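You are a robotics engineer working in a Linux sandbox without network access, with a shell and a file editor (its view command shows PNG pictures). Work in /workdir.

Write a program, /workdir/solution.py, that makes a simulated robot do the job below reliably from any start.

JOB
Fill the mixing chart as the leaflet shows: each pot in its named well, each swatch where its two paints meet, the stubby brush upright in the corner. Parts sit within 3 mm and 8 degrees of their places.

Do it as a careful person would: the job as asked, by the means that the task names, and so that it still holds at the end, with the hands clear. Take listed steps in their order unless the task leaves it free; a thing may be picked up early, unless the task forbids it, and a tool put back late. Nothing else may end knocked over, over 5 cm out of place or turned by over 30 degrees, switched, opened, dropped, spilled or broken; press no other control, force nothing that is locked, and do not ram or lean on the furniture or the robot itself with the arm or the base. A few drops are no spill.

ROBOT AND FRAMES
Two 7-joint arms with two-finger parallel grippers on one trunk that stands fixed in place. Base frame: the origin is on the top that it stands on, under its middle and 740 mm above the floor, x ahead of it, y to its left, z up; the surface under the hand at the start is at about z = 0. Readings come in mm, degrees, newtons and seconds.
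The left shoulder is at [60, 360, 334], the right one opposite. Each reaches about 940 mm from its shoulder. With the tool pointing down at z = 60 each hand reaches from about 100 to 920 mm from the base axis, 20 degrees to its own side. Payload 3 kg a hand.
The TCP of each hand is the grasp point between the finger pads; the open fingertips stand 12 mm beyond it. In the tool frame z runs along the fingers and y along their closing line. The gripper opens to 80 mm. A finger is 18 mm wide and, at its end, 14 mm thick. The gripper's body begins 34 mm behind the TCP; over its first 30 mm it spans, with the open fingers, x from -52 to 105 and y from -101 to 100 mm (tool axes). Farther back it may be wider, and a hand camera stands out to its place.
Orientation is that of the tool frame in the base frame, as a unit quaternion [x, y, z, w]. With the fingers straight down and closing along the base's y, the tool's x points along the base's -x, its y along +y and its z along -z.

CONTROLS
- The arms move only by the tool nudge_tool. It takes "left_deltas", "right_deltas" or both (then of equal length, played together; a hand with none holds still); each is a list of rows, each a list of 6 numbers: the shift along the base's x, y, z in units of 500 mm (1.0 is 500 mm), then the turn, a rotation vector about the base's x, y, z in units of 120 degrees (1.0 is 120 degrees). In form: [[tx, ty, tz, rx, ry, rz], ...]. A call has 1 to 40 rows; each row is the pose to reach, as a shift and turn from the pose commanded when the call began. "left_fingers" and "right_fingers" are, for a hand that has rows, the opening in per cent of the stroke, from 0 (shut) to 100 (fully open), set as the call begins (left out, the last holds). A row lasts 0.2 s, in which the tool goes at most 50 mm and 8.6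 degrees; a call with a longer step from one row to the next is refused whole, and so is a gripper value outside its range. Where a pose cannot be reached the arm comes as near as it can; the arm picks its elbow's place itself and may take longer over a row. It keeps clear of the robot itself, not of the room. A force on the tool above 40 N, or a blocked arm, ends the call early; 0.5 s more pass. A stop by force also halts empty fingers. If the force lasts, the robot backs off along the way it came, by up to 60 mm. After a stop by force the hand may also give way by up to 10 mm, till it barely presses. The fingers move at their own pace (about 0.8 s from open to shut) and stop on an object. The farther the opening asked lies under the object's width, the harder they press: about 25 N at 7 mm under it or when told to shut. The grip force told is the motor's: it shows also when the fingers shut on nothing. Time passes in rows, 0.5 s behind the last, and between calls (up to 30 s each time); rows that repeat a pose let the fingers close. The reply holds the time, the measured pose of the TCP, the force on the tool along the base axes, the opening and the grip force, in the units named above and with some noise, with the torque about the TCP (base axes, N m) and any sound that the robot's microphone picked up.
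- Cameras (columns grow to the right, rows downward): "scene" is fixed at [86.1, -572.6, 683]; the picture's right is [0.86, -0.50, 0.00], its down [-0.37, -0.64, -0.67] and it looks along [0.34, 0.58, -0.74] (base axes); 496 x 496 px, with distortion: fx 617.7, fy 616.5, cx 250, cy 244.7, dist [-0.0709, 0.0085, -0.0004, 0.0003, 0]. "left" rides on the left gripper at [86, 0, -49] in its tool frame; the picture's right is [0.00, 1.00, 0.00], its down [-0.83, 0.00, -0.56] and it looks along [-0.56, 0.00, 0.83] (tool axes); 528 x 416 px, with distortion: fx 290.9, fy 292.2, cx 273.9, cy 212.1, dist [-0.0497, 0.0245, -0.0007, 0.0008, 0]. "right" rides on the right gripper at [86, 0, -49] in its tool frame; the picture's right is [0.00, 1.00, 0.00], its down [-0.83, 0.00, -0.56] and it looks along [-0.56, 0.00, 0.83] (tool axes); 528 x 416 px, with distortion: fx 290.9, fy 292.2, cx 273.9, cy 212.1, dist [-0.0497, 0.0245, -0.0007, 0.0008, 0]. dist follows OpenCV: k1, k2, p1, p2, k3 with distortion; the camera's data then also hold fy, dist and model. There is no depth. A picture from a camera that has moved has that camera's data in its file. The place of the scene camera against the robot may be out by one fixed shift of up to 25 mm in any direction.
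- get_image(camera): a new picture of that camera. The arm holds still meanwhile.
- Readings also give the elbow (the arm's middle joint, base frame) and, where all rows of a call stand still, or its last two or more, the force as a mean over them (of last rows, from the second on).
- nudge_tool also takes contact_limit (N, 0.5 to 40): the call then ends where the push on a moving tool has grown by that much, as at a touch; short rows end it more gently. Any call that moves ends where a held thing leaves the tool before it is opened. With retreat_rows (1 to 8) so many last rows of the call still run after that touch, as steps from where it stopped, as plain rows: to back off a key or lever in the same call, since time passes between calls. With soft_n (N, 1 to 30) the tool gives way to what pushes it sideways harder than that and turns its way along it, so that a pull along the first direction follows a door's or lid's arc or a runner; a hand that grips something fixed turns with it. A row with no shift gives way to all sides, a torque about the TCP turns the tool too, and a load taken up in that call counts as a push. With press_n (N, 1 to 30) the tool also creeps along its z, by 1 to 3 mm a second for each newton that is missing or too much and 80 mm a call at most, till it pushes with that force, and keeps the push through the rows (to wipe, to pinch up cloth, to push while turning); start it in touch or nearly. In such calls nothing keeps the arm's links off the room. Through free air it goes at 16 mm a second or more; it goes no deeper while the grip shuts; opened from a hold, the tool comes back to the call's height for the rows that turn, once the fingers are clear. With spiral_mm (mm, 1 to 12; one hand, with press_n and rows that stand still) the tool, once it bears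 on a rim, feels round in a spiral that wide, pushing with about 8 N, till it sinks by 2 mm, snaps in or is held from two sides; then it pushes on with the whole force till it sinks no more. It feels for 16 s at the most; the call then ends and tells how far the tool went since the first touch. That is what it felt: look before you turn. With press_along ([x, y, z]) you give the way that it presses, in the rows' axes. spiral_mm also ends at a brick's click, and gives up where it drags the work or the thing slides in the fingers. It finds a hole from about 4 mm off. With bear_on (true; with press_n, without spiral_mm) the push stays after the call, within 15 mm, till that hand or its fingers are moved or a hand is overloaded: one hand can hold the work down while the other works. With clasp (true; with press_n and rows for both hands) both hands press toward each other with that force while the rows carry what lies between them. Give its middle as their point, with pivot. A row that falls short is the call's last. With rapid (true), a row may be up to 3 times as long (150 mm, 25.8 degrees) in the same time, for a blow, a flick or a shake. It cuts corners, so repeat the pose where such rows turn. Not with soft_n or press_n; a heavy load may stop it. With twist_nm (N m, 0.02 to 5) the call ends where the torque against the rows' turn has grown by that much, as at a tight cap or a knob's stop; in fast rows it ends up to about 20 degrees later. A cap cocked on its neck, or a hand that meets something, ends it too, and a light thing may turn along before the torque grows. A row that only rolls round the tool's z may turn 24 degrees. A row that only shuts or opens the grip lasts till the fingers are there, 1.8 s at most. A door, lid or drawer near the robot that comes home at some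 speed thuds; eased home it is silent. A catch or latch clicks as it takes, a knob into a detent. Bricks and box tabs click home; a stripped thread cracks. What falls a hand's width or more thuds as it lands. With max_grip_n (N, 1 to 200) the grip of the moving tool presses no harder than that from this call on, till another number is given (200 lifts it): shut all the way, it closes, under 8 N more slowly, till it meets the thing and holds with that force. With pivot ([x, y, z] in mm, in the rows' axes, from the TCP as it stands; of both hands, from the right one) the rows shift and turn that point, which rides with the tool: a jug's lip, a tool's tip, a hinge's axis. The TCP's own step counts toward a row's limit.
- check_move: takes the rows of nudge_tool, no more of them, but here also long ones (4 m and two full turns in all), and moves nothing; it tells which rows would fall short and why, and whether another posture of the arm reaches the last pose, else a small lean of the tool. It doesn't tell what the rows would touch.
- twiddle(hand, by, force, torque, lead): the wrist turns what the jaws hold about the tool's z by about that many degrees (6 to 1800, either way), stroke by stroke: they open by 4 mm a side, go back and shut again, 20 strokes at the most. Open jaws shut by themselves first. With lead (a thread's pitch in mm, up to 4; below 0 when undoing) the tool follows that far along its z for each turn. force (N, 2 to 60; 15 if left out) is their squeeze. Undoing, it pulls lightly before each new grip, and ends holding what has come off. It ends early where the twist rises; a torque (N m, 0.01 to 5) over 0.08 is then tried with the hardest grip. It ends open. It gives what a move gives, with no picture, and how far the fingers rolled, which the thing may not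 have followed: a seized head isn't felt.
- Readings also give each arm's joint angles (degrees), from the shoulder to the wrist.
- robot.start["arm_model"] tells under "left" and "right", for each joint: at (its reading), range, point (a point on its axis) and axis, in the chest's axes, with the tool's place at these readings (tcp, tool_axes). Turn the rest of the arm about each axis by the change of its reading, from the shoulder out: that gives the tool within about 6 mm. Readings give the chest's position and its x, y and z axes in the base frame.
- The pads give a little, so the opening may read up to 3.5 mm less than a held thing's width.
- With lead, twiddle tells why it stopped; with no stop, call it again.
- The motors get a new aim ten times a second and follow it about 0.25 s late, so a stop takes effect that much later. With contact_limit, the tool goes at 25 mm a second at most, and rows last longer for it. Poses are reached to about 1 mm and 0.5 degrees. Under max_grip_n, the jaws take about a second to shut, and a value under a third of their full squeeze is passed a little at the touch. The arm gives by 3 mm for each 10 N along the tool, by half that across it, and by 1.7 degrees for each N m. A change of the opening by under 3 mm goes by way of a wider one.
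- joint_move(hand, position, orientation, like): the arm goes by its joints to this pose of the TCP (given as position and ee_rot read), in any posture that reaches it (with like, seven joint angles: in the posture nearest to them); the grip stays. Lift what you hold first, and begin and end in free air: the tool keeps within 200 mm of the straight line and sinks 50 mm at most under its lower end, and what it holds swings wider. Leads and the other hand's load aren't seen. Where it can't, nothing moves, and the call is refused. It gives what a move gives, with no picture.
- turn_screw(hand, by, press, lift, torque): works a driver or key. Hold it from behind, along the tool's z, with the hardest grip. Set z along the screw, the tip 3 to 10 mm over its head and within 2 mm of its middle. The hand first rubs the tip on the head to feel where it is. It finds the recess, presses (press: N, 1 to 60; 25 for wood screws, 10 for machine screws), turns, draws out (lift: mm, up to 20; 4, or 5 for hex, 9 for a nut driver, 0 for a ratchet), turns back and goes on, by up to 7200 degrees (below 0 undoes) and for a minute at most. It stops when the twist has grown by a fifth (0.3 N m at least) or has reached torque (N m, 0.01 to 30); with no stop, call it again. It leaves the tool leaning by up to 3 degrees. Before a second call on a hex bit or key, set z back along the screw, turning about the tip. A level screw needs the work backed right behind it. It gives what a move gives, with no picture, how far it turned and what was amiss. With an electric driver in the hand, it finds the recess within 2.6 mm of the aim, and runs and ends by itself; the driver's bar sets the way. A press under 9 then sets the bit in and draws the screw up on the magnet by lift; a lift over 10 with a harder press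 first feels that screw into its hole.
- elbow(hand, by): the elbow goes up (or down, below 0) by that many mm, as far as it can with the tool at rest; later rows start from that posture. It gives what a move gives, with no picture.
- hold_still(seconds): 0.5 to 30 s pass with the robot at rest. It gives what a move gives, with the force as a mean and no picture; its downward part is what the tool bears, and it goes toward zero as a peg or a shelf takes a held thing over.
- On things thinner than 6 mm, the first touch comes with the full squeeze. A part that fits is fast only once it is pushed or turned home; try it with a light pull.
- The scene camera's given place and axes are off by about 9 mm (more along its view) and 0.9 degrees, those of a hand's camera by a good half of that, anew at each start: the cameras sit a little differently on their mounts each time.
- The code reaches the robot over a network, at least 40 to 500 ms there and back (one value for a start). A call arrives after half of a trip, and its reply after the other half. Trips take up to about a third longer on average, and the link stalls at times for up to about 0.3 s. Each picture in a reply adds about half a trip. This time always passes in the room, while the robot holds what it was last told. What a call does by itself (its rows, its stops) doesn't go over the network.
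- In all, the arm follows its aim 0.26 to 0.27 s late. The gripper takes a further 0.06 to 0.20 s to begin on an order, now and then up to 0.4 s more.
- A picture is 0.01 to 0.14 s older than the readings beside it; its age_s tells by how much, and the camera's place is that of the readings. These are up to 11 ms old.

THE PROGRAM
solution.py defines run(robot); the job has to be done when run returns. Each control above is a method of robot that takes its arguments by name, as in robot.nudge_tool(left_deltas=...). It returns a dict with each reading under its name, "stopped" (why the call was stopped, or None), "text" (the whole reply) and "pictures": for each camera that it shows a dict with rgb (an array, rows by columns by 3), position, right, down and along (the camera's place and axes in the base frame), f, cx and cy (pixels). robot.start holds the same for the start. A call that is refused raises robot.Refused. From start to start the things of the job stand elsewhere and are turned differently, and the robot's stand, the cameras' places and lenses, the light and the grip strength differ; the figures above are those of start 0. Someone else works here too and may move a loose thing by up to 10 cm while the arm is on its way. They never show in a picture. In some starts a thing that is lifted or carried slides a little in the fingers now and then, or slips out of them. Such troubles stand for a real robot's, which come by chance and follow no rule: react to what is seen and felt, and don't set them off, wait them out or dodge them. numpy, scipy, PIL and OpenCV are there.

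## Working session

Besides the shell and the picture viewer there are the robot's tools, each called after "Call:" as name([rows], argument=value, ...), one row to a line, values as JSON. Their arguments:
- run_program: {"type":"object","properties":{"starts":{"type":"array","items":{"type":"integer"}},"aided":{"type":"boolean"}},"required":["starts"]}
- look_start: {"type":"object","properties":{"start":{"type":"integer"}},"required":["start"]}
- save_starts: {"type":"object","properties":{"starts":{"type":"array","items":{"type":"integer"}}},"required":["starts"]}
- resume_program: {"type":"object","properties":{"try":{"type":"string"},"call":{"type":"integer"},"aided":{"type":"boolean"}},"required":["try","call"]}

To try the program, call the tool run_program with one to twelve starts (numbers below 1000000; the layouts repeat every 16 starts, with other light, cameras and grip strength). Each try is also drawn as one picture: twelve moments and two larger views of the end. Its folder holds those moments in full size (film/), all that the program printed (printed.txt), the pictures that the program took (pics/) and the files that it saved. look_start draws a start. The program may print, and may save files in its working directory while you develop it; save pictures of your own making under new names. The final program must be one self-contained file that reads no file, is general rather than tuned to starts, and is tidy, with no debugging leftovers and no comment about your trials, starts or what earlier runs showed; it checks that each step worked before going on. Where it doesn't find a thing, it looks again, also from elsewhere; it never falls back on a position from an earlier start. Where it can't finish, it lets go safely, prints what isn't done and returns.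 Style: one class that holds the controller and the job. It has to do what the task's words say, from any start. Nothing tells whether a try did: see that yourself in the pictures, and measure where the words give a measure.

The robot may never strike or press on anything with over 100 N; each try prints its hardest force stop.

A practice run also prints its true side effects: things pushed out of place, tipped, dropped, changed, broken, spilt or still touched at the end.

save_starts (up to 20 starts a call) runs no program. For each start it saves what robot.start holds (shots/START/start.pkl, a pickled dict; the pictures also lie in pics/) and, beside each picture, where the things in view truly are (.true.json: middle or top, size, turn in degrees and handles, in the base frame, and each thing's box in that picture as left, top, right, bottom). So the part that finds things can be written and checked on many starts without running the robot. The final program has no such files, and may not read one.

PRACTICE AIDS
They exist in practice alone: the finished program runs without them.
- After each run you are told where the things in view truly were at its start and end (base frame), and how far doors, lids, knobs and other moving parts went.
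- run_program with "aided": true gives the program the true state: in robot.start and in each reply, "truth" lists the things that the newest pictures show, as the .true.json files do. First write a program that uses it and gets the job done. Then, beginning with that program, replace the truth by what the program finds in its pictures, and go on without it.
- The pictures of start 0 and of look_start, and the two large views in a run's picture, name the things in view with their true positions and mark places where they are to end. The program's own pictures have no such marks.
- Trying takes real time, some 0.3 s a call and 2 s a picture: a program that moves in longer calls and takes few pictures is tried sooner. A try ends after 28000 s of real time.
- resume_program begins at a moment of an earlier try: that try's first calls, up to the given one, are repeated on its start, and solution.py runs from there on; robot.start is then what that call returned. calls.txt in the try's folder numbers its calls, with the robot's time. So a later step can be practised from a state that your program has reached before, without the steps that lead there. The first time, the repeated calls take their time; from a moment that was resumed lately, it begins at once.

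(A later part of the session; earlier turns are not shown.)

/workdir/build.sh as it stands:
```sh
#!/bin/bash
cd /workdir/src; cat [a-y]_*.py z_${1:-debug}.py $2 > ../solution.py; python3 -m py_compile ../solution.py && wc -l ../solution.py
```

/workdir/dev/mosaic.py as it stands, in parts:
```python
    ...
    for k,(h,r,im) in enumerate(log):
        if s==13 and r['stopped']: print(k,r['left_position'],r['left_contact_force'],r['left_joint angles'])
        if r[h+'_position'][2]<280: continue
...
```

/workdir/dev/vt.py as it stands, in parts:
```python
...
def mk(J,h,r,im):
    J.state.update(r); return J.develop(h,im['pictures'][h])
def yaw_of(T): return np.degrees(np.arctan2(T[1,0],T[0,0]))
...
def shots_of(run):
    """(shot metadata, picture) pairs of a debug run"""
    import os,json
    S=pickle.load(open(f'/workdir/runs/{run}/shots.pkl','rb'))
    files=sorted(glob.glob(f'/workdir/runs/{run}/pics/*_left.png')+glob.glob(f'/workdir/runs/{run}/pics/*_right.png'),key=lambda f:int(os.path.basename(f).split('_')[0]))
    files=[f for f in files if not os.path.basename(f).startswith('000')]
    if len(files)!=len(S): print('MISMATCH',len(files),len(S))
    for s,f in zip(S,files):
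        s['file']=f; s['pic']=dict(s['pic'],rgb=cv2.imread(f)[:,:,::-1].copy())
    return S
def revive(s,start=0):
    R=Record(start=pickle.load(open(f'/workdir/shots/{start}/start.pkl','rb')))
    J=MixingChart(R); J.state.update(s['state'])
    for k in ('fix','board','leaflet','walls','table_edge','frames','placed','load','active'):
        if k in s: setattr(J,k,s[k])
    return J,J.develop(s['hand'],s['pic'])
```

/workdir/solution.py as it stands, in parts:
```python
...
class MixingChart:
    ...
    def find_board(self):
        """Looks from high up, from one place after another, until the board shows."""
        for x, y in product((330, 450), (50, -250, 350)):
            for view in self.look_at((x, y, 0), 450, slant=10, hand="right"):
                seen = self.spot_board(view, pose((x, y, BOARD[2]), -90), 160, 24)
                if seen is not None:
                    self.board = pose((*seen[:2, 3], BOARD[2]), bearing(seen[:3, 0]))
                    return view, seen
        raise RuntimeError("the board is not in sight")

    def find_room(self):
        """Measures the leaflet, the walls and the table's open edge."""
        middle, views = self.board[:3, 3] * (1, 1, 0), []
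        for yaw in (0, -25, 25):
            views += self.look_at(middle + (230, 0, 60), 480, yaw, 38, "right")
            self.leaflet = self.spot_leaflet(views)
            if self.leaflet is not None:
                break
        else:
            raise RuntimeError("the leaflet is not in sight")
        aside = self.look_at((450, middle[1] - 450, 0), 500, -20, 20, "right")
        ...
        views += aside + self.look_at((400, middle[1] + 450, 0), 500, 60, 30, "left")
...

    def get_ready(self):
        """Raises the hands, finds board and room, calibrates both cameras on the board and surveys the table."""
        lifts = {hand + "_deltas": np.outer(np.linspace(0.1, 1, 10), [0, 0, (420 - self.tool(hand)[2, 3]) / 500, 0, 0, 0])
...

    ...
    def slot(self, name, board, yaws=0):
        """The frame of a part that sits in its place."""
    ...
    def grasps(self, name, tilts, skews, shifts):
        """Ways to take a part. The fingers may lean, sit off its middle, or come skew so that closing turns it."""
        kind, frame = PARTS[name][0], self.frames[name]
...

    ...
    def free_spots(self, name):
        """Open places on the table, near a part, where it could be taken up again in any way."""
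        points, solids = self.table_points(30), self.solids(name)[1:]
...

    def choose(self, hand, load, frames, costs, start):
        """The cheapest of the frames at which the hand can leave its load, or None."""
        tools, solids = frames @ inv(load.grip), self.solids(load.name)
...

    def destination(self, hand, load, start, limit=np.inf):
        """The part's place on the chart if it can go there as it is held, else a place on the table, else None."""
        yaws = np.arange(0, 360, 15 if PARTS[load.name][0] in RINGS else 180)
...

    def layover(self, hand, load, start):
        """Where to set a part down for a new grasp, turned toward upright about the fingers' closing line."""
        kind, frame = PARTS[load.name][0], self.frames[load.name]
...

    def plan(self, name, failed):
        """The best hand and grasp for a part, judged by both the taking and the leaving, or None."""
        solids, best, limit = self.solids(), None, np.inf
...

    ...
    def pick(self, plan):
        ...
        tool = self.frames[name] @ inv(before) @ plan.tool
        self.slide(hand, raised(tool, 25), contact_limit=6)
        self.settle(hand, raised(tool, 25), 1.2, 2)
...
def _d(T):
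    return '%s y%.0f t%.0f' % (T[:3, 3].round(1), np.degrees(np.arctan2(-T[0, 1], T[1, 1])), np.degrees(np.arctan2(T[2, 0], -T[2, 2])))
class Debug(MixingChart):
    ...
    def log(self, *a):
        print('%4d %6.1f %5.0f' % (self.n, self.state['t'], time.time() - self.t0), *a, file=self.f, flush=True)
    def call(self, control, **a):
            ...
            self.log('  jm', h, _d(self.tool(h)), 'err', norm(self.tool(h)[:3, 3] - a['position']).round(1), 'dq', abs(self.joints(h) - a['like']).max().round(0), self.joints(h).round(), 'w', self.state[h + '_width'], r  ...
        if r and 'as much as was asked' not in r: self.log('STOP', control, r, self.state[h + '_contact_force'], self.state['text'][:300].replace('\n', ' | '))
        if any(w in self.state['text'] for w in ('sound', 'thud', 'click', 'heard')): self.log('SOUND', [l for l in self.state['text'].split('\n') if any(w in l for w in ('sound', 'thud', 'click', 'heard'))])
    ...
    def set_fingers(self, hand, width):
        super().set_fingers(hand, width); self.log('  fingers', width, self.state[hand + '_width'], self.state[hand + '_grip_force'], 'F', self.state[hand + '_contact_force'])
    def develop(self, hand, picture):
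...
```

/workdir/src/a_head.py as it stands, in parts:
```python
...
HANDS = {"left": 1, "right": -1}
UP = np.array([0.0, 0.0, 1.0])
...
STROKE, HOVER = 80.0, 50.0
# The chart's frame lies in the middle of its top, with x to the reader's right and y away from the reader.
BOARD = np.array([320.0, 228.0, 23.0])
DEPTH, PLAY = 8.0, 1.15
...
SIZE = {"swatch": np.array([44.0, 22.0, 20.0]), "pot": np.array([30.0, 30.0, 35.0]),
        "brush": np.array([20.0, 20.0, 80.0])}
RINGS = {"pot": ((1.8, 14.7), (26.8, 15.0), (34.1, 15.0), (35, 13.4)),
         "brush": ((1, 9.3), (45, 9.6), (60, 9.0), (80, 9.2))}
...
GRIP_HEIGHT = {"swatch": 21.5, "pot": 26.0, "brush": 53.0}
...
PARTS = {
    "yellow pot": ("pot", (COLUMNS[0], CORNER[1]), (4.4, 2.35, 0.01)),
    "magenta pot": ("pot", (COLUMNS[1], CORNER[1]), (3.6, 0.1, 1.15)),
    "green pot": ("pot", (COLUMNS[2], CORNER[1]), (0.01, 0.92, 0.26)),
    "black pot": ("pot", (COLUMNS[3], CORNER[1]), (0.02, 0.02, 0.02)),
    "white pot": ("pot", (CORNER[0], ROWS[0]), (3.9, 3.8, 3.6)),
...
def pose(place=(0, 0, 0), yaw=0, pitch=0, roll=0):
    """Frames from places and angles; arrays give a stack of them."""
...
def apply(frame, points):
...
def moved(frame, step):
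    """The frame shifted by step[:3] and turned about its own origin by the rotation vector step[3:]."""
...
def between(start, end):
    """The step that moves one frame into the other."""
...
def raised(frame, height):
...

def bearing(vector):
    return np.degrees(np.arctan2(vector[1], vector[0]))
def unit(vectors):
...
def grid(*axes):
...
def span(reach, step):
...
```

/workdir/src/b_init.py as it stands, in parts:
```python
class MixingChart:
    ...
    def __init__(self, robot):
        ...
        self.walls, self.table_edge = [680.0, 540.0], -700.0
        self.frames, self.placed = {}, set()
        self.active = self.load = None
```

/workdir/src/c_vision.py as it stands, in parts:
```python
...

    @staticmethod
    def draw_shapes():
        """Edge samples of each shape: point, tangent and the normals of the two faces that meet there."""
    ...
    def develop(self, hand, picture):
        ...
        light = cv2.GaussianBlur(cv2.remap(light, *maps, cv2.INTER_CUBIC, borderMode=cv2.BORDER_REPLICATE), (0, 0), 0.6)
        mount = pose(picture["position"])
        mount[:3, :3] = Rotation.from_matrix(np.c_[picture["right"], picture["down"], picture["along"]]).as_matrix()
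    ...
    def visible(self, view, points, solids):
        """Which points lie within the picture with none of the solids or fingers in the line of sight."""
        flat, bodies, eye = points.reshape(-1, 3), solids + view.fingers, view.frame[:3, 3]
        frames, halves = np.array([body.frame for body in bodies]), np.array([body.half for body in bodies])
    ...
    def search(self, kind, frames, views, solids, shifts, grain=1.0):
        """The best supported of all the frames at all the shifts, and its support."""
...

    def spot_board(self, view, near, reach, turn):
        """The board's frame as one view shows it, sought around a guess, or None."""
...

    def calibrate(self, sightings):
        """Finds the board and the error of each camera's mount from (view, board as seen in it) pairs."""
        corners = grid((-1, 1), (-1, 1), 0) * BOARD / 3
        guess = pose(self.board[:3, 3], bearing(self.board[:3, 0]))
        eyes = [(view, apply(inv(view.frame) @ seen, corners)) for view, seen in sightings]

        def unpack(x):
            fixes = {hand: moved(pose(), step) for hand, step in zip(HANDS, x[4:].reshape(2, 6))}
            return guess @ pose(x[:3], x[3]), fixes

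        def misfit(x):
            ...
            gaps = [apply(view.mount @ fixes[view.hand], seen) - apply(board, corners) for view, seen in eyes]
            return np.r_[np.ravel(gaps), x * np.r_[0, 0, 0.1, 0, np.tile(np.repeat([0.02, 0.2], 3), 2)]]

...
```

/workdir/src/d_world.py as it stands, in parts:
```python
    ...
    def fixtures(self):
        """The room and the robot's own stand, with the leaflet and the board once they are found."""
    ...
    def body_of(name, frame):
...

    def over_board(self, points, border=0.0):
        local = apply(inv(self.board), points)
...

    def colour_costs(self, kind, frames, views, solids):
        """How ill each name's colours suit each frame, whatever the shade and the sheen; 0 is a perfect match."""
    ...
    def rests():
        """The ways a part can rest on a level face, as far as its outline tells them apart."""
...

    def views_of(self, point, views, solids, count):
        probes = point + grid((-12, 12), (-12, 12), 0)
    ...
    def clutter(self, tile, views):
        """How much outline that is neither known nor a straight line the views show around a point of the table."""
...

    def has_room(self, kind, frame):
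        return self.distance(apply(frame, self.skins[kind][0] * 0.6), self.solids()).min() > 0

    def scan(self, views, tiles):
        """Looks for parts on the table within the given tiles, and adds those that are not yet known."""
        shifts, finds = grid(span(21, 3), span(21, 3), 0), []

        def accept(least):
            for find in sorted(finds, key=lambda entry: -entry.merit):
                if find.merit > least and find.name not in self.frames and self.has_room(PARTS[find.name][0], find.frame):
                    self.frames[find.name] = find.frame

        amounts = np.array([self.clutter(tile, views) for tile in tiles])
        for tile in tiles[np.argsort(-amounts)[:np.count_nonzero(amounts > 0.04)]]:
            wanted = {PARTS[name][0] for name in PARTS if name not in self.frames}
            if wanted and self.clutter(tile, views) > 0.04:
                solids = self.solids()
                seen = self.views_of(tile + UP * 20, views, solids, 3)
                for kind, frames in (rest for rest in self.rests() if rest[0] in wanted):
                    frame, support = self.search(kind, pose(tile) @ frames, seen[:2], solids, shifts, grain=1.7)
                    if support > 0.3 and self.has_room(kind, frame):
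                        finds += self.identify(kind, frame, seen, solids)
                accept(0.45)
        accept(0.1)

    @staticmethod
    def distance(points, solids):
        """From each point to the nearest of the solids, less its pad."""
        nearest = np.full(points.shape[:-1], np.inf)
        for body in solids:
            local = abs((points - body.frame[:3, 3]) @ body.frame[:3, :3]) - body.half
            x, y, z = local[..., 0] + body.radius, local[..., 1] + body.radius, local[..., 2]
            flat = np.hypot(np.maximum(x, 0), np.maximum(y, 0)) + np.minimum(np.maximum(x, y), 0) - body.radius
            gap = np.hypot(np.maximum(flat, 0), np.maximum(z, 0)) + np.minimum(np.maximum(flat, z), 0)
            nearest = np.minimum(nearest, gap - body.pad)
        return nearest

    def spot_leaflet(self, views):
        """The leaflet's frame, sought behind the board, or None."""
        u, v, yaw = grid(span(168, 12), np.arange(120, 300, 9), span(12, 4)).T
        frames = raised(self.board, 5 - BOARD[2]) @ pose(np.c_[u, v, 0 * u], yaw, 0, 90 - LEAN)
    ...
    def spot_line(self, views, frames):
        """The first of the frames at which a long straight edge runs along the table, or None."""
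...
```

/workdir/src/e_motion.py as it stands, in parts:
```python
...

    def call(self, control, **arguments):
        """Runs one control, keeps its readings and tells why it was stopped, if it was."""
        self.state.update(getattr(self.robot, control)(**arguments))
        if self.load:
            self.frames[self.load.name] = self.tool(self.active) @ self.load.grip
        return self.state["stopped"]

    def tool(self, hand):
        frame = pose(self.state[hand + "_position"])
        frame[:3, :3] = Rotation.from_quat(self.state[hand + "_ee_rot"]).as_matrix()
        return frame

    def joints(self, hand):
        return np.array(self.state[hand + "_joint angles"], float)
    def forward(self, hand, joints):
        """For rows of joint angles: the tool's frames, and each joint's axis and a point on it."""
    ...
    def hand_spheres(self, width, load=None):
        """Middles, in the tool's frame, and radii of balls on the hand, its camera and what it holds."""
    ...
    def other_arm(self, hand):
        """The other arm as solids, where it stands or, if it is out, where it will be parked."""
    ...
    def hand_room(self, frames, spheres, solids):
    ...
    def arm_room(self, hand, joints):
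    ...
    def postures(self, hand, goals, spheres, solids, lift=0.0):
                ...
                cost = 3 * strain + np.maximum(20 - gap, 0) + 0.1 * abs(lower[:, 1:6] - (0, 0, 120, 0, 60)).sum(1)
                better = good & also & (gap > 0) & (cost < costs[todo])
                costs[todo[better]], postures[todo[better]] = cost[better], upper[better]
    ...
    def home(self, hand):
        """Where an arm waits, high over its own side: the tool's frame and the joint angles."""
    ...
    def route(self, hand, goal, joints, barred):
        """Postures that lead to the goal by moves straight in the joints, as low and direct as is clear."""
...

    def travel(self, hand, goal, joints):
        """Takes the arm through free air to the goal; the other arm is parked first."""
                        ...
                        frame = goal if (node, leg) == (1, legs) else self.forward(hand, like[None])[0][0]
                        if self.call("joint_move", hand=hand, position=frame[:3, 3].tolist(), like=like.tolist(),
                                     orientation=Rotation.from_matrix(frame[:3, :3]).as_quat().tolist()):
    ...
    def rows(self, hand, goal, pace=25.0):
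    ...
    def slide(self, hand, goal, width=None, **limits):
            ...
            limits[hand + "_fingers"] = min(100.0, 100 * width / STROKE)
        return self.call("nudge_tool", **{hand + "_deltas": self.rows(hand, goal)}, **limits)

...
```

```bash
cd /workdir && cp -r src dev/src_v1 && python3 - <<'EOF'
def sub(p, a, b):
    s=open(p).read(); assert s.count(a)==1, (p, a, s.count(a)); open(p,'w').write(s.replace(a,b))
def cut(p, a, b, new):
    s=open(p).read(); i=s.index(a); j=s.index(b,i) if b else len(s); open(p,'w').write(s[:i]+new+s[j:])
H,I,V,W,M='src/a_head.py','src/b_init.py','src/c_vision.py','src/d_world.py','src/e_motion.py'
sub(H,'228.0, 23.0','228.0, 22.0')
sub(H,'''def bearing(vector):''','''def level_axes(tool):
    """Level axes across and along the fingers' closing line, and the upright."""
    across = unit(np.cross(UP, tool[:3, 1]))
    return np.c_[across, np.cross(UP, across), UP]


def bearing(vector):''')
sub(I,'''        self.frames, self.placed = {}, set()
        self.active = self.load = None
''','''        self.frames, self.lost, self.shunned, self.biases = {}, {}, [], {}
        self.active = self.load = self.aim = self.way_out = None
''')
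cut(V,'    def spot_board(','    def calibrate(','''    def refine(self, kind, start, views, solids):
        """Fits a part that keeps its height and lean, unless the views clearly show that it doesn't."""
        kept = free = self.fit(kind, start, views, solids)
        for _ in range(2 if 0.25 < kept[1] < 0.7 else 0):
            free = self.fit(kind, free[0], views, solids, (9, 9, 4, 10, 10, 20))
        return free if free[1] > kept[1] + 0.1 else kept

    def spot_board(self, view, near, reach, turn, solids=(), spread=(30, 30, 15, 2, 2, 10)):
        """The board's frame as one view shows it, sought around a guess, or None."""
        frames, gap = near @ pose(yaw=span(turn, 2)), min(4, reach / 8)
        frame, _ = self.search("board", frames, [view], solids, grid(span(reach, gap), span(reach, gap), 0), 0.75 * gap)
        for _ in range(3):
            frame, support = self.fit("board", frame, [view], solids, spread)
        return frame if support > 0.5 else None

''')
sub(V,'points.reshape(-1, 3), solids + view.fingers,','points.reshape(-1, 3), [*solids, *view.fingers],')
sub(V,'np.r_[0, 0, 0.1, 0,','np.r_[0, 0, 10, 0,')
sub(V,'''        guess = pose(self.board[:3, 3], bearing(self.board[:3, 0]))
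''','')
sub(V,'return guess @ pose(x[:3], x[3]), fixes','return self.board @ pose(x[:3], x[3]), fixes')

cut(W,'    def over_board(','    def colour_costs(','''    def slot(self, name, yaws=0):
        """The frame of a part that sits in its place."""
        kind, place, _ = PARTS[name]
        return self.board @ pose((*place, SIZE[kind][2] / 2 - DEPTH), yaws)

    def seated(self, name):
        if name not in self.frames:
            return False
        local, limit = inv(self.slot(name)) @ self.frames[name], np.cos(np.radians(5))
        return norm(local[:3, 3]) < 2.5 and local[2, 2] > limit and (PARTS[name][0] in RINGS or abs(local[0, 0]) > limit)

    @staticmethod
    def lowest(kind, frames):
        """The height of a part's lowest point."""
        upward = abs(frames[..., 2, :3])
        if kind in RINGS:
            upward = upward * (0, 0, 1) + norm(upward[..., :2], axis=-1, keepdims=True) * (1, 0, 0)
        return frames[..., 2, 3] - upward @ SIZE[kind] / 2

    def over_board(self, points, border=0.0):
        return (abs(apply(inv(self.board), np.atleast_2d(points))[:, :2]) < BOARD[:2] / 2 + border).all(1)

    def move_board(self, seen):
        """Takes the board to be where it was seen, together with all that lies on it."""
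        board = pose((*seen[:2, 3], BOARD[2]), bearing(seen[:3, 0]))
        for name, frame in self.frames.items():
            if self.over_board(frame[:3, 3]):
                self.frames[name] = board @ inv(self.board) @ frame
        self.board = board

    def table_points(self, gap):
        points = grid(np.arange(30, self.walls[0] - 10, gap), np.arange(self.walls[1] - 20, -700, -gap), 0)
        return points[points[:, 1] > self.table_edge]

    def tiles(self, near, reach):
        """Points around which a part may lie, on the table and on the board, the nearest first."""
        points = self.table_points(36)
        points = np.vstack([points[~self.over_board(points, -15)], points[self.over_board(points, 15)] + UP * BOARD[2]])
        distances = norm((points - near)[:, :2], axis=1)
        return points[np.argsort(distances)[:np.count_nonzero(distances < reach)]]

''')
cut(W,'    @staticmethod\n    def rests(','    def views_of(','''    def rests(self, kind, tumbled):
        """Stacks of ways a part can lie on the plane z = 0, flat or at any lean, as far as its outline tells."""
        if tumbled:
            step, rolls = {"swatch": (15, np.arange(0, 90, 15)), "pot": (15, 0), "brush": (7.5, 0)}[kind]
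            stacks = [pose((0, 0, 0), *grid(np.arange(0, 360, step), np.arange(0, 91, step), rolls).T)]
        else:
            stacks = [pose(yaw=np.arange(0, 180, 10) if kind == "swatch" else [0]),
                      pose(yaw=np.arange(0, 180, 6 if kind == "brush" else 12), pitch=90)]
        return [pose(np.outer(-self.lowest(kind, frames), UP)) @ frames for frames in stacks]

    def identify(self, kind, frame, views, solids):
        """Fits a part near a frame, tells by its colours which way up it is, and rates how sure the find is."""
        frame, _ = self.refine(kind, frame, views, solids)
        frames = frame @ pose(roll=np.arange(0, 360, 180 if kind in RINGS else 90))
        frames[:, 2, 3] += self.lowest(kind, frame) - self.lowest(kind, frames)
        costs = self.colour_costs(kind, frames, views, solids)
        least = np.min(list(costs.values()), 0)
        best = np.argmin(least + 0.25 * (frames[:, 2, 2] < 0.9))
        frame, support = self.refine(kind, frames[best], views, solids)
        return [Record(name=name, frame=frame, merit=support - 0.15 * cost[best] - 0.05 * (frame[2, 2] < 0.9))
                for name, cost in costs.items() if cost[best] < min(least[best] + 0.6, 3.2)]

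''')
cut(W,'    def has_room(','    @staticmethod\n    def distance(','''    def has_room(self, kind, frame):
        return self.distance(apply(frame, self.skins[kind][0] * 0.5) + 5 * UP, self.solids()).min() > 0

    def scan(self, views, tiles, least, tumbled=False):
        """Looks for the parts that are not known within the tiles, and takes finds of at least that merit."""
        finds, gap = [], 4 if tumbled else 3

        def accept(bar):
            for find in sorted(finds, key=lambda entry: -entry.merit):
                if find.merit > bar and find.name not in self.frames and self.has_room(PARTS[find.name][0], find.frame):
                    self.frames[find.name] = find.frame
                    self.lost.pop(find.name, None)

        for tile in tiles:
            wanted = sorted({PARTS[name][0] for name in PARTS if name not in self.frames})
            if not wanted or self.clutter(tile, views) < 0.04:
                continue
            solids = self.solids()
            seen = self.views_of(tile + UP * 20, views, solids, 3)
            heights = 0 if tile[2] == 0 else (12, 6, 0, -4, -DEPTH) if tumbled else (0, -DEPTH)
            shifts = grid(span(21, gap), span(21, gap), heights)
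            for kind, frames in ((kind, frames) for kind in wanted for frames in self.rests(kind, tumbled)):
                frame, support = self.search(kind, pose(tile) @ frames, seen[:2 + tumbled], solids, shifts, 0.57 * gap)
                if support > 0.3 and self.has_room(kind, frame):
                    finds += self.identify(kind, frame, seen, solids)
            accept(0.45)
        accept(least)

    def lose(self, name):
        self.lost[name] = self.frames.pop(name)[:3, 3]

    def track(self, name, views, least):
        """Fits a part anew; it counts as lost if it isn't about where it was, or has left its place on the chart."""
        kind, old, solids, seated = PARTS[name][0], self.frames[name], self.solids(name), self.seated(name)
        turns = span(16, 4) if kind == "swatch" or old[2, 2] < 0.9 else [0]
        frames = pose(old[:3, 3], turns) @ pose(-old[:3, 3]) @ old
        frame = old if seated else self.search(kind, frames, views, solids, grid(span(6, 1), span(6, 1), 0))[0]
        self.frames[name], support = self.refine(kind, frame, views, solids)
        costs = self.colour_costs(kind, self.frames[name][None], views, solids)
        if support < least or costs[name] > min(costs.values()) + 0.8 or (seated and not self.seated(name)):
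            self.lose(name)
        elif seated:
            self.frames[name] = old

    def review(self, views, needed=()):
        """Checks the needed parts and all others that the views show well."""
        for name, frame in list(self.frames.items()):
            near = [view for view in views if norm(view.frame[:3, 3] - frame[:3, 3]) < 300]
            if name in needed:
                self.track(name, views, 0.45)
            elif not (self.load and name == self.load.name):
                if self.support(PARTS[name][0], frame[None], near, self.solids(name))[1] > 50:
                    self.track(name, near, 0.25)

''')

cut(M,'    def call(','    def tool(','''    def call(self, control, **arguments):
        """Runs one control, keeps its readings and tells why it was stopped, if it was."""
        self.state.update(getattr(self.robot, control)(**arguments))
        if self.load:
            name = self.load.name
            self.frames[name] = self.tool(self.active) @ self.load.grip
            if self.state[self.active + "_width"] < 12:
                self.load, self.aim = None, self.tool(self.active)
                self.lose(name)
                raise RuntimeError(f"the {name} slipped out of the fingers")
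        return self.state["stopped"]

''')
sub(M,'''                better = good & also''','''                for where in (frame for side, frame in self.shunned if side == hand):
                    apart = norm(between(raised(goals[todo], lift), where).reshape(-1, 2, 3), axis=-1)
                    cost += (apart[:, 0] < 30) * (15 + 200 * (apart[:, 1] < 14))
                better = good & also''')
cut(M,'    def travel(',None,'''    def note_aim(self, goal, stopped):
        """Keeps track of the pose last commanded, from which the next rows count: the joints stick a little."""
        miss = between(goal, self.tool(self.active))
        gains = np.where(abs(miss) > 1.8, 1, 0.25)
        gains[2] = 1 if stopped else gains[2]
        self.aim = moved(goal, miss * gains)

    def swing(self, hand, goal, like):
        """One move straight in the joints."""
        stopped = self.call("joint_move", hand=hand, position=goal[:3, 3].tolist(), like=like.tolist(),
                            orientation=Rotation.from_matrix(goal[:3, :3]).as_quat().tolist())
        self.note_aim(goal, stopped)
        if stopped:
            raise RuntimeError(f"the {hand} arm was stopped on its way")

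    def travel(self, hand, goal, joints):
        """Takes the arm through free air to the goal, which is shunned if that fails; the other arm parks first."""
        if self.active not in (None, hand):
            self.park(self.active)
        self.active, barred = hand, set()
        self.shunned.append((hand, goal))
        for _ in range(4):
            first = True
            try:
                for node, target in self.route(hand, goal, joints, barred):
                    start = self.joints(hand)
                    legs = int(abs(target - start)[:6].max() / 55) + 1
                    for leg in range(1, legs + 1):
                        like = start + (target - start) * leg / legs
                        self.swing(hand, goal if (node, leg) == (1, legs) else self.forward(hand, like[None])[0][0], like)
                        first = False
                self.shunned.pop()
                return
            except self.robot.Refused:
                barred = barred | {(0, node)} if first else set()
            except RuntimeError:
                if self.state["stopped"] and self.state[hand + "_width"] < 12:
                    self.shunned.pop()
                raise
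        raise RuntimeError(f"the {hand} arm refuses the way")

    def park(self, hand):
        self.travel(hand, *self.home(hand))
        self.active = None

    def nudge(self, rows, **options):
        return self.call("nudge_tool", **{self.active + "_deltas": np.asarray(rows, float).tolist()}, **options)

    def slide(self, goal, pace=25.0, **limits):
        """A short straight move of the tool, by pace mm a row; tells why it was stopped, if it was."""
        step = between(self.aim, goal)
        count = min(int(max(norm(step[:3]) / pace, norm(step[3:]) / 6)) + 1, 40)
        stopped = self.nudge(np.outer(np.arange(1, count + 1) / count, step / np.repeat([500, 120], 3)), **limits)
        self.note_aim(goal, stopped)
        return stopped

    def set_fingers(self, width):
        self.nudge(np.zeros((3, 6)), **{self.active + "_fingers": min(100.0, 100 * width / STROKE)})

    def look(self):
        self.call("hold_still", seconds=0.5)
        return self.develop(self.active, self.robot.get_image(camera=self.active)["pictures"][self.active])

    def look_at(self, point, distance, yaw=0.0, slant=0.0, hand=None):
        """A list with one view of the point from about that far, slanting toward the bearing yaw; empty if none is had."""
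        hand = hand or ("left" if point[1] > 150 else "right")
        turns, slants, extras = grid(span(90, 30), span(30, 15), (0, 70, 140)).T
        cameras = pose(point, yaw + turns, -(slant + slants)) @ pose((0, 0, 0), 90, 0, 180)
        goals = cameras @ pose(np.outer(-distance - extras, UP)) @ inv(self.camera)
        order = np.argsort(abs(turns) / 30 + abs(slants) / 12 + extras / 50)
        for batch in np.split(order, [1, 12]):
            costs, postures = self.postures(hand, goals[batch], self.hand_spheres(STROKE + 30), self.solids())
            for i in np.flatnonzero(costs < 70)[:2]:
                try:
                    self.travel(hand, goals[batch[i]], postures[i])
                except RuntimeError:
                    continue
                if self.state[hand + "_width"] < STROKE - 5:
                    self.set_fingers(STROKE)
                return [self.look()]
        return []

''')
EOF
cat > src/f_job.py <<'EOF'
    # ---- Getting to know the table ----

    def find_board(self):
        """Looks from high up, from one place after another, until the board shows."""
        for x, y in product((330, 450), (50, -250, 350)):
            for view in self.look_at((x, y, 0), 450, slant=10, hand="right"):
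                seen = self.spot_board(view, pose((x, y, BOARD[2]), -90), 160, 30)
                if seen is not None:
                    self.move_board(seen)
                    return view, seen
        raise RuntimeError("the board is not in sight")

    def find_room(self):
        """Measures the leaflet, the walls and the table's open edge."""
        middle, views = self.board[:3, 3] * (1, 1, 0), []
        for yaw in (0, -25, 25):
            views += self.look_at(middle + (230, 0, 60), 480, yaw, 38, "right")
            self.leaflet = self.spot_leaflet(views)
            if self.leaflet is not None:
                break
        else:
            raise RuntimeError("the leaflet is not in sight")
        aside = self.look_at((450, middle[1] - 450, 0), 500, -20, 20, "right")
        back = self.spot_line(views + aside, pose(grid(np.arange(self.leaflet[0, 3] + 100, 1100, 3), middle[1], 0), 90))
        edge = self.spot_line(aside, pose(grid(380, np.arange(middle[1] - 250, -1100, -3), 0)))
        views += aside + self.look_at((400, middle[1] + 450, 0), 500, 60, 30, "left")
        side = self.spot_line(views[-1:], pose(grid(380, np.arange(middle[1] + 250, 1200, 3), 0)))
        self.walls = [self.walls[0] if back is None else back[0], self.walls[1] if side is None else side[1]]
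        self.table_edge = self.table_edge if edge is None else edge[1] + 15
        return views

    def get_ready(self):
        """Raises the hands, finds board and room, calibrates both cameras on the board and surveys the table."""
        lifts = {hand: np.outer(np.linspace(0.1, 1, 10), [0, 0, (420 - self.tool(hand)[2, 3]) / 500, 0, 0, 0])
                 for hand in HANDS}
        self.call("nudge_tool", **{hand + "_deltas": rows.tolist() for hand, rows in lifts.items()})
        self.park("left")
        sightings = [self.find_board()]
        views = self.find_room()
        for hand, side in HANDS.items():
            for yaw, slant, distance in ((0, 0, 300), (70, 25, 230), (-70, 25, 230), (0, 35, 220), (0, -15, 210)):
                for view in self.look_at(self.board[:3, 3], distance, yaw * side, slant, hand):
                    seen = self.spot_board(view, self.board, 32, 2)
                    sightings += [] if seen is None else [(view, seen)]
        if min(sum(view.hand == hand for view, _ in sightings) for hand in HANDS) < 3:
            raise RuntimeError("the board shows in too few views")
        self.calibrate(sightings)
        for view in views:
            view.frame = view.mount @ self.fix[view.hand]
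        self.leaflet = self.fit("leaflet", self.leaflet, views[:1], [], (9, 9, 0.5, 0.5, 0.5, 3))[0]
        views += [view for view, _ in sightings]
        for yaw, slant in ((0, 5), (40, 20)):
            if len(self.frames) < len(PARTS):
                self.survey(views, yaw, slant)

    def survey(self, views, yaw, slant):
        """Adds views of the whole table to the given ones, and finds the parts that are not known in them."""
        for y, x in product(np.linspace(self.table_edge + 180, self.walls[1] - 200, 4), (self.walls[0] - 240, 200)):
            views += self.look_at((x, y, 0), 340, yaw, slant * np.sign(x - 300))
        tiles = self.table_points(36)
        tiles = tiles[~self.over_board(tiles, -10)]
        self.scan(views, sorted(tiles, key=lambda tile: -self.clutter(tile, views)), 0.1)

    def seek(self, name, near, turn=0):
        """Finds a part again: from three sides around where it last was, then farther out, then all over."""
        views = []
        for distance, reach in ((230, 110), (340, 220)):
            for yaw, slant in ((0, 5), (65, 28), (-65, 28)):
                views += self.look_at((*near[:2], 0), distance, yaw + turn, slant)
            self.check_board(views[-3:])
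            self.review(views[-3:])
            self.scan(views, self.tiles(near, reach), 0.45)
            self.scan(views, self.tiles(near, min(reach, 150)), 0.25, tumbled=True)
            if name in self.frames:
                return
        self.survey(views, 30 + turn, 15)

    def check_board(self, views):
        """Follows the board as it is nudged about; gives its frame in the first view that shows enough of it."""
        parts = [self.body_of(*item) for item in self.frames.items()]
        for view in views:
            if self.support("board", self.board[None], [view], parts)[1] > 40:
                seen = self.spot_board(view, self.board, 10, 2, parts, (9, 9, 0.5, 0.2, 0.2, 4))
                if seen is None:
                    self.lost["board"] = self.board[:3, 3]
                    raise RuntimeError("the board is not where it was")
                self.move_board(seen)
                return

    # ---- Choosing grasps and places ----

    def grasps(self, name, tilts, skews, shifts):
        """Ways to take a part. The fingers may lean, sit off its middle, or come skew so that closing turns it."""
        kind, frame = PARTS[name][0], self.frames[name]
        size, axes, bottom = SIZE[kind], frame[:3, :3], self.lowest(kind, frame)
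        if kind == "swatch":
            lines = [(axes[:, i] * side, size[i]) for i, side in product(range(3), (-1, 1)) if abs(axes[2, i]) < 0.72]
        elif abs(frame[2, 2]) > 0.95:
            lines = [(line, size[0]) for line in (frame @ pose(yaw=np.arange(0, 360, 15)))[:, :3, 0]]
            skews = shifts = (0,)
        else:
            lines = [(unit(np.cross(axes[:, 2], UP)) * side, size[0]) for side in (-1, 1)]
        point = frame[:3, 3] + axes[:, 2] * (GRIP_HEIGHT[kind] - size[2] / 2) * (frame[2, 2] > 0.8 or kind == "brush")
        floor = max(bottom, BOARD[2] - 1 if self.over_board(point, 5) else 0)
        point[2] = max(point[2], floor + 14.5, 2 * frame[2, 3] - bottom - 27)
        options = []
        for (line, width), tilt, skew, shift in product(lines, tilts, skews, shifts):
            fingers = unit(line * line[2] - UP)
            square = pose(point)
            square[:3, :3] = np.c_[np.cross(line, fingers), line, fingers]
            length = abs(square[:3, 0] @ axes) @ size
            if abs(shift) <= length / 2 - 11 + 1e-3 and abs(skew) <= length * 0.75:
                square = square @ pose((shift, 0, 0))
                load = Record(name=name, width=width, grip=inv(square @ pose(pitch=tilt)) @ frame)
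                options.append(Record(tool=square @ pose(yaw=skew, pitch=tilt), load=load,
                                      opening=width + 16 + 10 * bool(skew),
                                      cost=0.5 * abs(tilt) + 2 * abs(skew) + 2 * abs(shift) + 40 * abs(line[2])))
        return options

    def free_spots(self, name):
        """Open places on the table, near a part, where it could be taken up again in any way."""
        points, solids = self.table_points(30), self.solids(name)[1:]
        merit = 3 * np.minimum(self.distance(points + UP * 10, solids), 65)
        merit += np.minimum(self.distance(points + UP * 70, solids), 150)
        merit += np.minimum(points[:, 1] - self.table_edge, 100) + np.minimum(points[:, 0], 220)
        merit -= 0.1 * norm(points - self.frames[name][:3, 3], axis=1)
        for model in self.models.values():
            merit += 0.5 * np.minimum(norm(points - model["point"][0], axis=1), 280)
        return points[np.argsort(-merit)[:3]]

    def choose(self, hand, load, frames, cost, start):
        """The cheapest of the frames at which the hand can leave its load, or None."""
        tools, solids = frames @ inv(load.grip), self.solids(load.name)
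        costs, postures = self.postures(hand, tools, self.hand_spheres(load.width + 8), solids, HOVER)
        costs += cost + 0.08 * abs(postures - start).sum(1)
        best = costs.argmin()
        goal = Record(frame=frames[best], joints=postures[best], cost=costs[best], final=not cost)
        return goal if goal.cost < np.inf else None

    def layover(self, hand, load, start):
        """Where to set a part down for a new grasp, turned toward upright about the fingers' closing line."""
        kind, frame = PARTS[load.name][0], self.frames[load.name]
        tool = frame @ inv(load.grip)
        up = np.eye(3)[abs(frame[2, :3]).argmax()] if kind == "swatch" or abs(frame[2, 2]) > 0.7 else (1, 1, 0)
        level = Rotation.align_vectors([UP], [frame[:3, :3] @ (frame[2, :3] * up)])[0].as_rotvec(degrees=True)
        frame, line = moved(frame, np.r_[-frame[:3, 3], level]), Rotation.from_rotvec(level, True).apply(tool[:3, 1])
        options, spots = [], self.free_spots(load.name)
        for turn, whole in ((0, 0), (90, 90), (-90, -90), (68, 90), (-68, -90)):
            if not turn or (frame[2, 2] < 0.7 and (turn == whole or kind != "brush")):
                rest, turned = (moved(frame, np.r_[0, 0, 0, line * angle]) for angle in (whole, turn))
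                options.append((150 * (1 - rest[2, 2]) + abs(whole - turn), raised(turned, -self.lowest(kind, turned))))
        for cost, turned in sorted(options, key=lambda option: option[0]):
            frames = np.concatenate([pose(spot, np.arange(0, 360, 30)) @ turned for spot in spots])
            choice = self.choose(hand, load, frames, 150 + cost, start)
            if choice:
                return choice
        return None

    def destination(self, hand, load, start, aside, limit=np.inf):
        """The part's place on the chart if it can go there as it is held, else a place on the table, else None."""
        yaws = np.arange(0, 360, 15 if PARTS[load.name][0] in RINGS else 180)
        goal = None if aside else self.choose(hand, load, self.slot(load.name, yaws), 0, start)
        return goal or (self.layover(hand, load, start) if limit > 150 else None)

    def plan(self, name, aside=False):
        """The best hand and grasp for a part, judged by both the taking and the leaving, or None."""
        solids, best, limit = self.solids(), None, np.inf
        for tilts, skews, shifts, enough in (((0,), (0,), (0,), 90), ((-15, 15, 28), (0,), (0,), 90),
                                             ((-28, 40, 48, 54), (0,), (0,), 300),
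                                             ((0, -20, 20, 40, 48), (0, -8, 8, -16, 16, -28, 28), (0, -9, 9), 0)):
            grasps = self.grasps(name, tilts, skews, shifts)
            for hand, opening in product(HANDS, sorted({grasp.opening for grasp in grasps})):
                group = [grasp for grasp in grasps if grasp.opening == opening]
                tools, spheres = np.array([grasp.tool for grasp in group]), self.hand_spheres(opening)
                costs, postures = self.postures(hand, tools, spheres, solids, HOVER)
                costs += [grasp.cost for grasp in group] + 0.03 * abs(postures - self.joints(hand)).sum(1)
                costs += 5 * np.clip(6 - self.hand_room(tools, spheres, self.solids(name)[1:]), 0, 6)
                costs += 8 * (hand != self.active) + 0.06 * max(0, -HANDS[hand] * tools[0, 1, 3])
                for i in np.argsort(costs)[:3]:
                    load, left = group[i].load, limit - costs[i] if costs[i] < limit else 0
                    goal = left and self.destination(hand, load, postures[i], aside, left)
                    if goal and goal.cost < left:
                        best = Record(hand=hand, joints=postures[i], aside=aside, final=goal.final, **vars(group[i]))
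                        limit = costs[i] + goal.cost
            if limit < enough + 150 * aside:
                break
        return best

    def make_way(self, name, spot):
        """A plan that sets aside the nearest other part around a spot, if possible one not yet placed, or None."""
        gaps = {other: norm(frame[:2, 3] - spot[:2]) + 45 * self.seated(other)
                for other, frame in self.frames.items() if other != name}
        plans = (self.plan(other, aside=True) for other in sorted(gaps, key=gaps.get) if gaps[other] < 125)
        return next(filter(None, plans), None)

    # ---- Handling ----

    def pick(self, plan):
        """Looks at the part from just above, grasps it and lifts it."""
        hand, name = plan.hand, plan.load.name
        before, above = self.frames[name], raised(plan.tool, HOVER)
        self.travel(hand, above, plan.joints)
        self.set_fingers(plan.opening)
        self.review([self.look()], [name])
        if self.lost:
            raise RuntimeError(f"not where it was: {', '.join(self.lost)}")
        tool = self.frames[name] @ inv(before) @ plan.tool
        if self.hand_room(tool, self.hand_spheres(plan.opening), self.solids()) < -1.5:
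            raise RuntimeError(f"the hand has no room at the {name}")
        self.way_out = raised(tool, HOVER)
        stopped = self.slide(self.way_out) or self.slide(tool, contact_limit=5)
        if not stopped and norm(between(self.tool(hand), tool)) < 3.5:
            self.set_fingers(0)
            if abs(self.state[hand + "_width"] + 0.7 - plan.load.width) < 3:
                offset = (inv(self.tool(hand)) @ tool)[:3, 3] * (1, 0, 1)
                self.load = Record(name=name, width=plan.load.width, grip=pose(offset) @ plan.load.grip)
                self.rise()
                return
            self.set_fingers(plan.opening)
        self.shunned.append((hand, above))
        self.lose(name)
        raise RuntimeError(f"the fingers got no hold of the {name}")

    def rise(self):
        """Brings the hand back up the way it came down."""
        if self.way_out is not None:
            self.slide(raised(self.aim, self.way_out[2, 3] - self.aim[2, 3]))
            self.way_out = None

    def gauge(self, view):
        """Measures how the part sits between the fingers, and tells whether it has slid there."""
        name, tool = self.load.name, self.tool(view.hand)
        kind, guess, axes = PARTS[name][0], tool @ self.load.grip, level_axes(tool)
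        x, z, pitch = grid(span(12, 2), np.arange(-6, 15, 2), span(36, 6)).T
        frames = tool @ pose(np.c_[x, 0 * x, z], 0, pitch) @ self.load.grip
        frame, support = self.fit(kind, guess, [view], [], (2, 1.5, 0.3, 0.5, 1, 1), axes)
        found, _ = self.search(kind, frames, [view], [], np.zeros((1, 3)))
        found, more = max((self.fit(kind, start, [view], [], (2, 1.5, 2, 0.5, 4, 1), axes) for start in (guess, found)),
                          key=lambda fit: fit[1])
        if max(support, more) < 0.35:
            raise RuntimeError(f"the {name} does not show between the fingers")
        slid = more > support + 0.03 and norm(between(frame, found) * np.repeat([1, 0.7], 3)) > 2.5
        self.frames[name] = found if slid else frame
        self.load.grip = inv(tool) @ self.frames[name]
        return slid

    def insert(self, slot):
        """Lowers the held part into its place, feeling for it where it meets the rim; tells whether it went in."""
        name, tool = self.load.name, slot @ inv(self.load.grip)
        axes, offsets = level_axes(tool), grid(span(4, 0.25), span(4, 0.25), 0)
        bias = self.biases.setdefault((self.active, PARTS[name][0]), np.zeros(3))
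        belief = np.exp(-norm((offsets - bias) / (2, 1.1, 1), axis=1) ** 2)
        for _ in range(7):
            aim = pose(axes @ offsets[belief.argmax()]) @ tool
            if self.slide(raised(aim, DEPTH + 3.5), contact_limit=6):
                return False
            self.slide(raised(aim, -2.5), 2.5, contact_limit=3.5)
            *landed, height = (self.frames[name] - slot)[:3, 3] @ axes
            if height < 3:
                bias[:2] += 0.4 * (landed - bias[:2])
                return True
            belief *= 1 - 0.9 * np.exp(-(norm(offsets[:, :2] - landed, axis=1) / 0.9) ** 2)
        self.nudge(np.zeros((2, 6)), press_n=3, spiral_mm=4, press_along=[0, 0, -1])
        self.aim = self.tool(self.active)
        return self.frames[name][2, 3] - slot[2, 3] < 3

    def set_down(self, frame):
        """Lowers the held part until it touches, and tells that it may be let go."""
        tool = frame @ inv(self.load.grip)
        if not self.slide(raised(tool, 6), contact_limit=4):
            self.slide(raised(tool, -3), 2.5, contact_limit=3)
        return True

    def release(self):
        width, self.load = self.state[self.active + "_width"], None
        self.set_fingers(width + 8.5)
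        self.rise()

    def deliver(self, aside):
        """Takes the held part to its place or to a free spot on the table, lets go there and checks the result."""
        hand, name = self.active, self.load.name
        for _ in range(5):
            goal = self.destination(hand, self.load, self.joints(hand), aside)
            if not goal:
                break
            self.travel(hand, raised(goal.frame @ inv(self.load.grip), HOVER), goal.joints)
            view, board = self.look(), self.board
            if self.gauge(view):
                continue
            if goal.final:
                self.check_board([view])
            frame = self.board @ inv(board) @ goal.frame
            self.way_out = self.aim
            if self.insert(frame) if goal.final else self.set_down(frame):
                self.release()
                view = self.look()
                if goal.final:
                    self.frames[name] = frame
                    self.check_board([view])
                self.review([view], [name])
                return
            self.rise()
        raise RuntimeError(f"the {name} could not be left where it should")

    def let_go(self):
        """Lowers the held part straight down until it rests, and opens the fingers there."""
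        name, self.way_out = self.load.name, self.aim
        self.slide(raised(self.aim, -3 - self.lowest(PARTS[name][0], self.frames[name])), contact_limit=3)
        self.release()
        self.lose(name)

    # ---- The job ----

    def recover(self):
        """Gets back to a safe state: the hand up and empty, and everything found that was lost."""
        self.rise()
        if self.load:
            try:
                self.deliver(aside=True)
            except RuntimeError:
                if self.load:
                    self.let_go()
        if self.lost.pop("board", None) is not None:
            self.find_board()
        for _ in range(3):
            if self.lost:
                name = next(iter(self.lost))
                self.seek(name, self.lost[name])
                self.lost.pop(name, None)

    def place(self, name):
        """Brings one part to its place, over as many grasps as it takes."""
        last, staged = self.board[:3, 3], False
        for attempt in range(14):
            try:
                last = self.lost.get(name, last)
                self.recover()
                if self.seated(name):
                    return
                if name not in self.frames:
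                    self.seek(name, last, 30 * (attempt % 3 - 1))
                    if name not in self.frames:
                        return
                    continue
                plan, frame = self.plan(name), self.frames[name]
                if not plan or (staged and not plan.final and frame[2, 2] > 0.9):
                    plan = self.make_way(name, (self.slot(name) if plan else frame)[:3, 3]) or plan
                if not plan:
                    return
                self.pick(plan)
                self.deliver(plan.aside)
                staged = not plan.final and frame[2, 2] > 0.9
            except (RuntimeError, self.robot.Refused) as trouble:
                self.report(trouble)

    def inspect(self):
        """Looks over the whole chart from two sides and checks each part that is taken to be in its place."""
        views = self.look_at(self.board[:3, 3], 280, 0, 5) + self.look_at(self.board[:3, 3], 280, 60, 25)
        self.check_board(views)
        self.review(views, [name for name in PARTS if self.seated(name)])

    @staticmethod
    def report(trouble):
        print(f"Trouble: {trouble}.")

    def finish(self):
        """Lets go, clears the hands away and tells what is not done."""
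        for step in (self.rise, lambda: self.load and self.let_go(), lambda: self.active and self.park(self.active)):
            try:
                step()
            except (RuntimeError, self.robot.Refused) as trouble:
                self.report(trouble)
        missing = [name for name in PARTS if not self.seated(name)]
        print(f"Not in place: {', '.join(missing)}." if missing else "The chart is complete.")

    def run(self):
        try:
            self.get_ready()
            for _ in range(3):
                for name in PARTS:
                    self.place(name)
                self.inspect()
                if all(map(self.seated, PARTS)):
                    break
        except (RuntimeError, self.robot.Refused) as trouble:
            self.report(trouble)
        finally:
            self.finish()


EOF
cat > src/z_debug.py <<'EOF'
import pickle, time, traceback, copy
np.set_printoptions(precision=2, suppress=True, linewidth=200)
def _d(T):
    return '%s y%.0f t%.0f' % (T[:3, 3].round(1), np.degrees(np.arctan2(-T[0, 1], T[1, 1])), np.degrees(np.arctan2(T[2, 0], -T[2, 2])))
class Debug(MixingChart):
    def __init__(self, robot):
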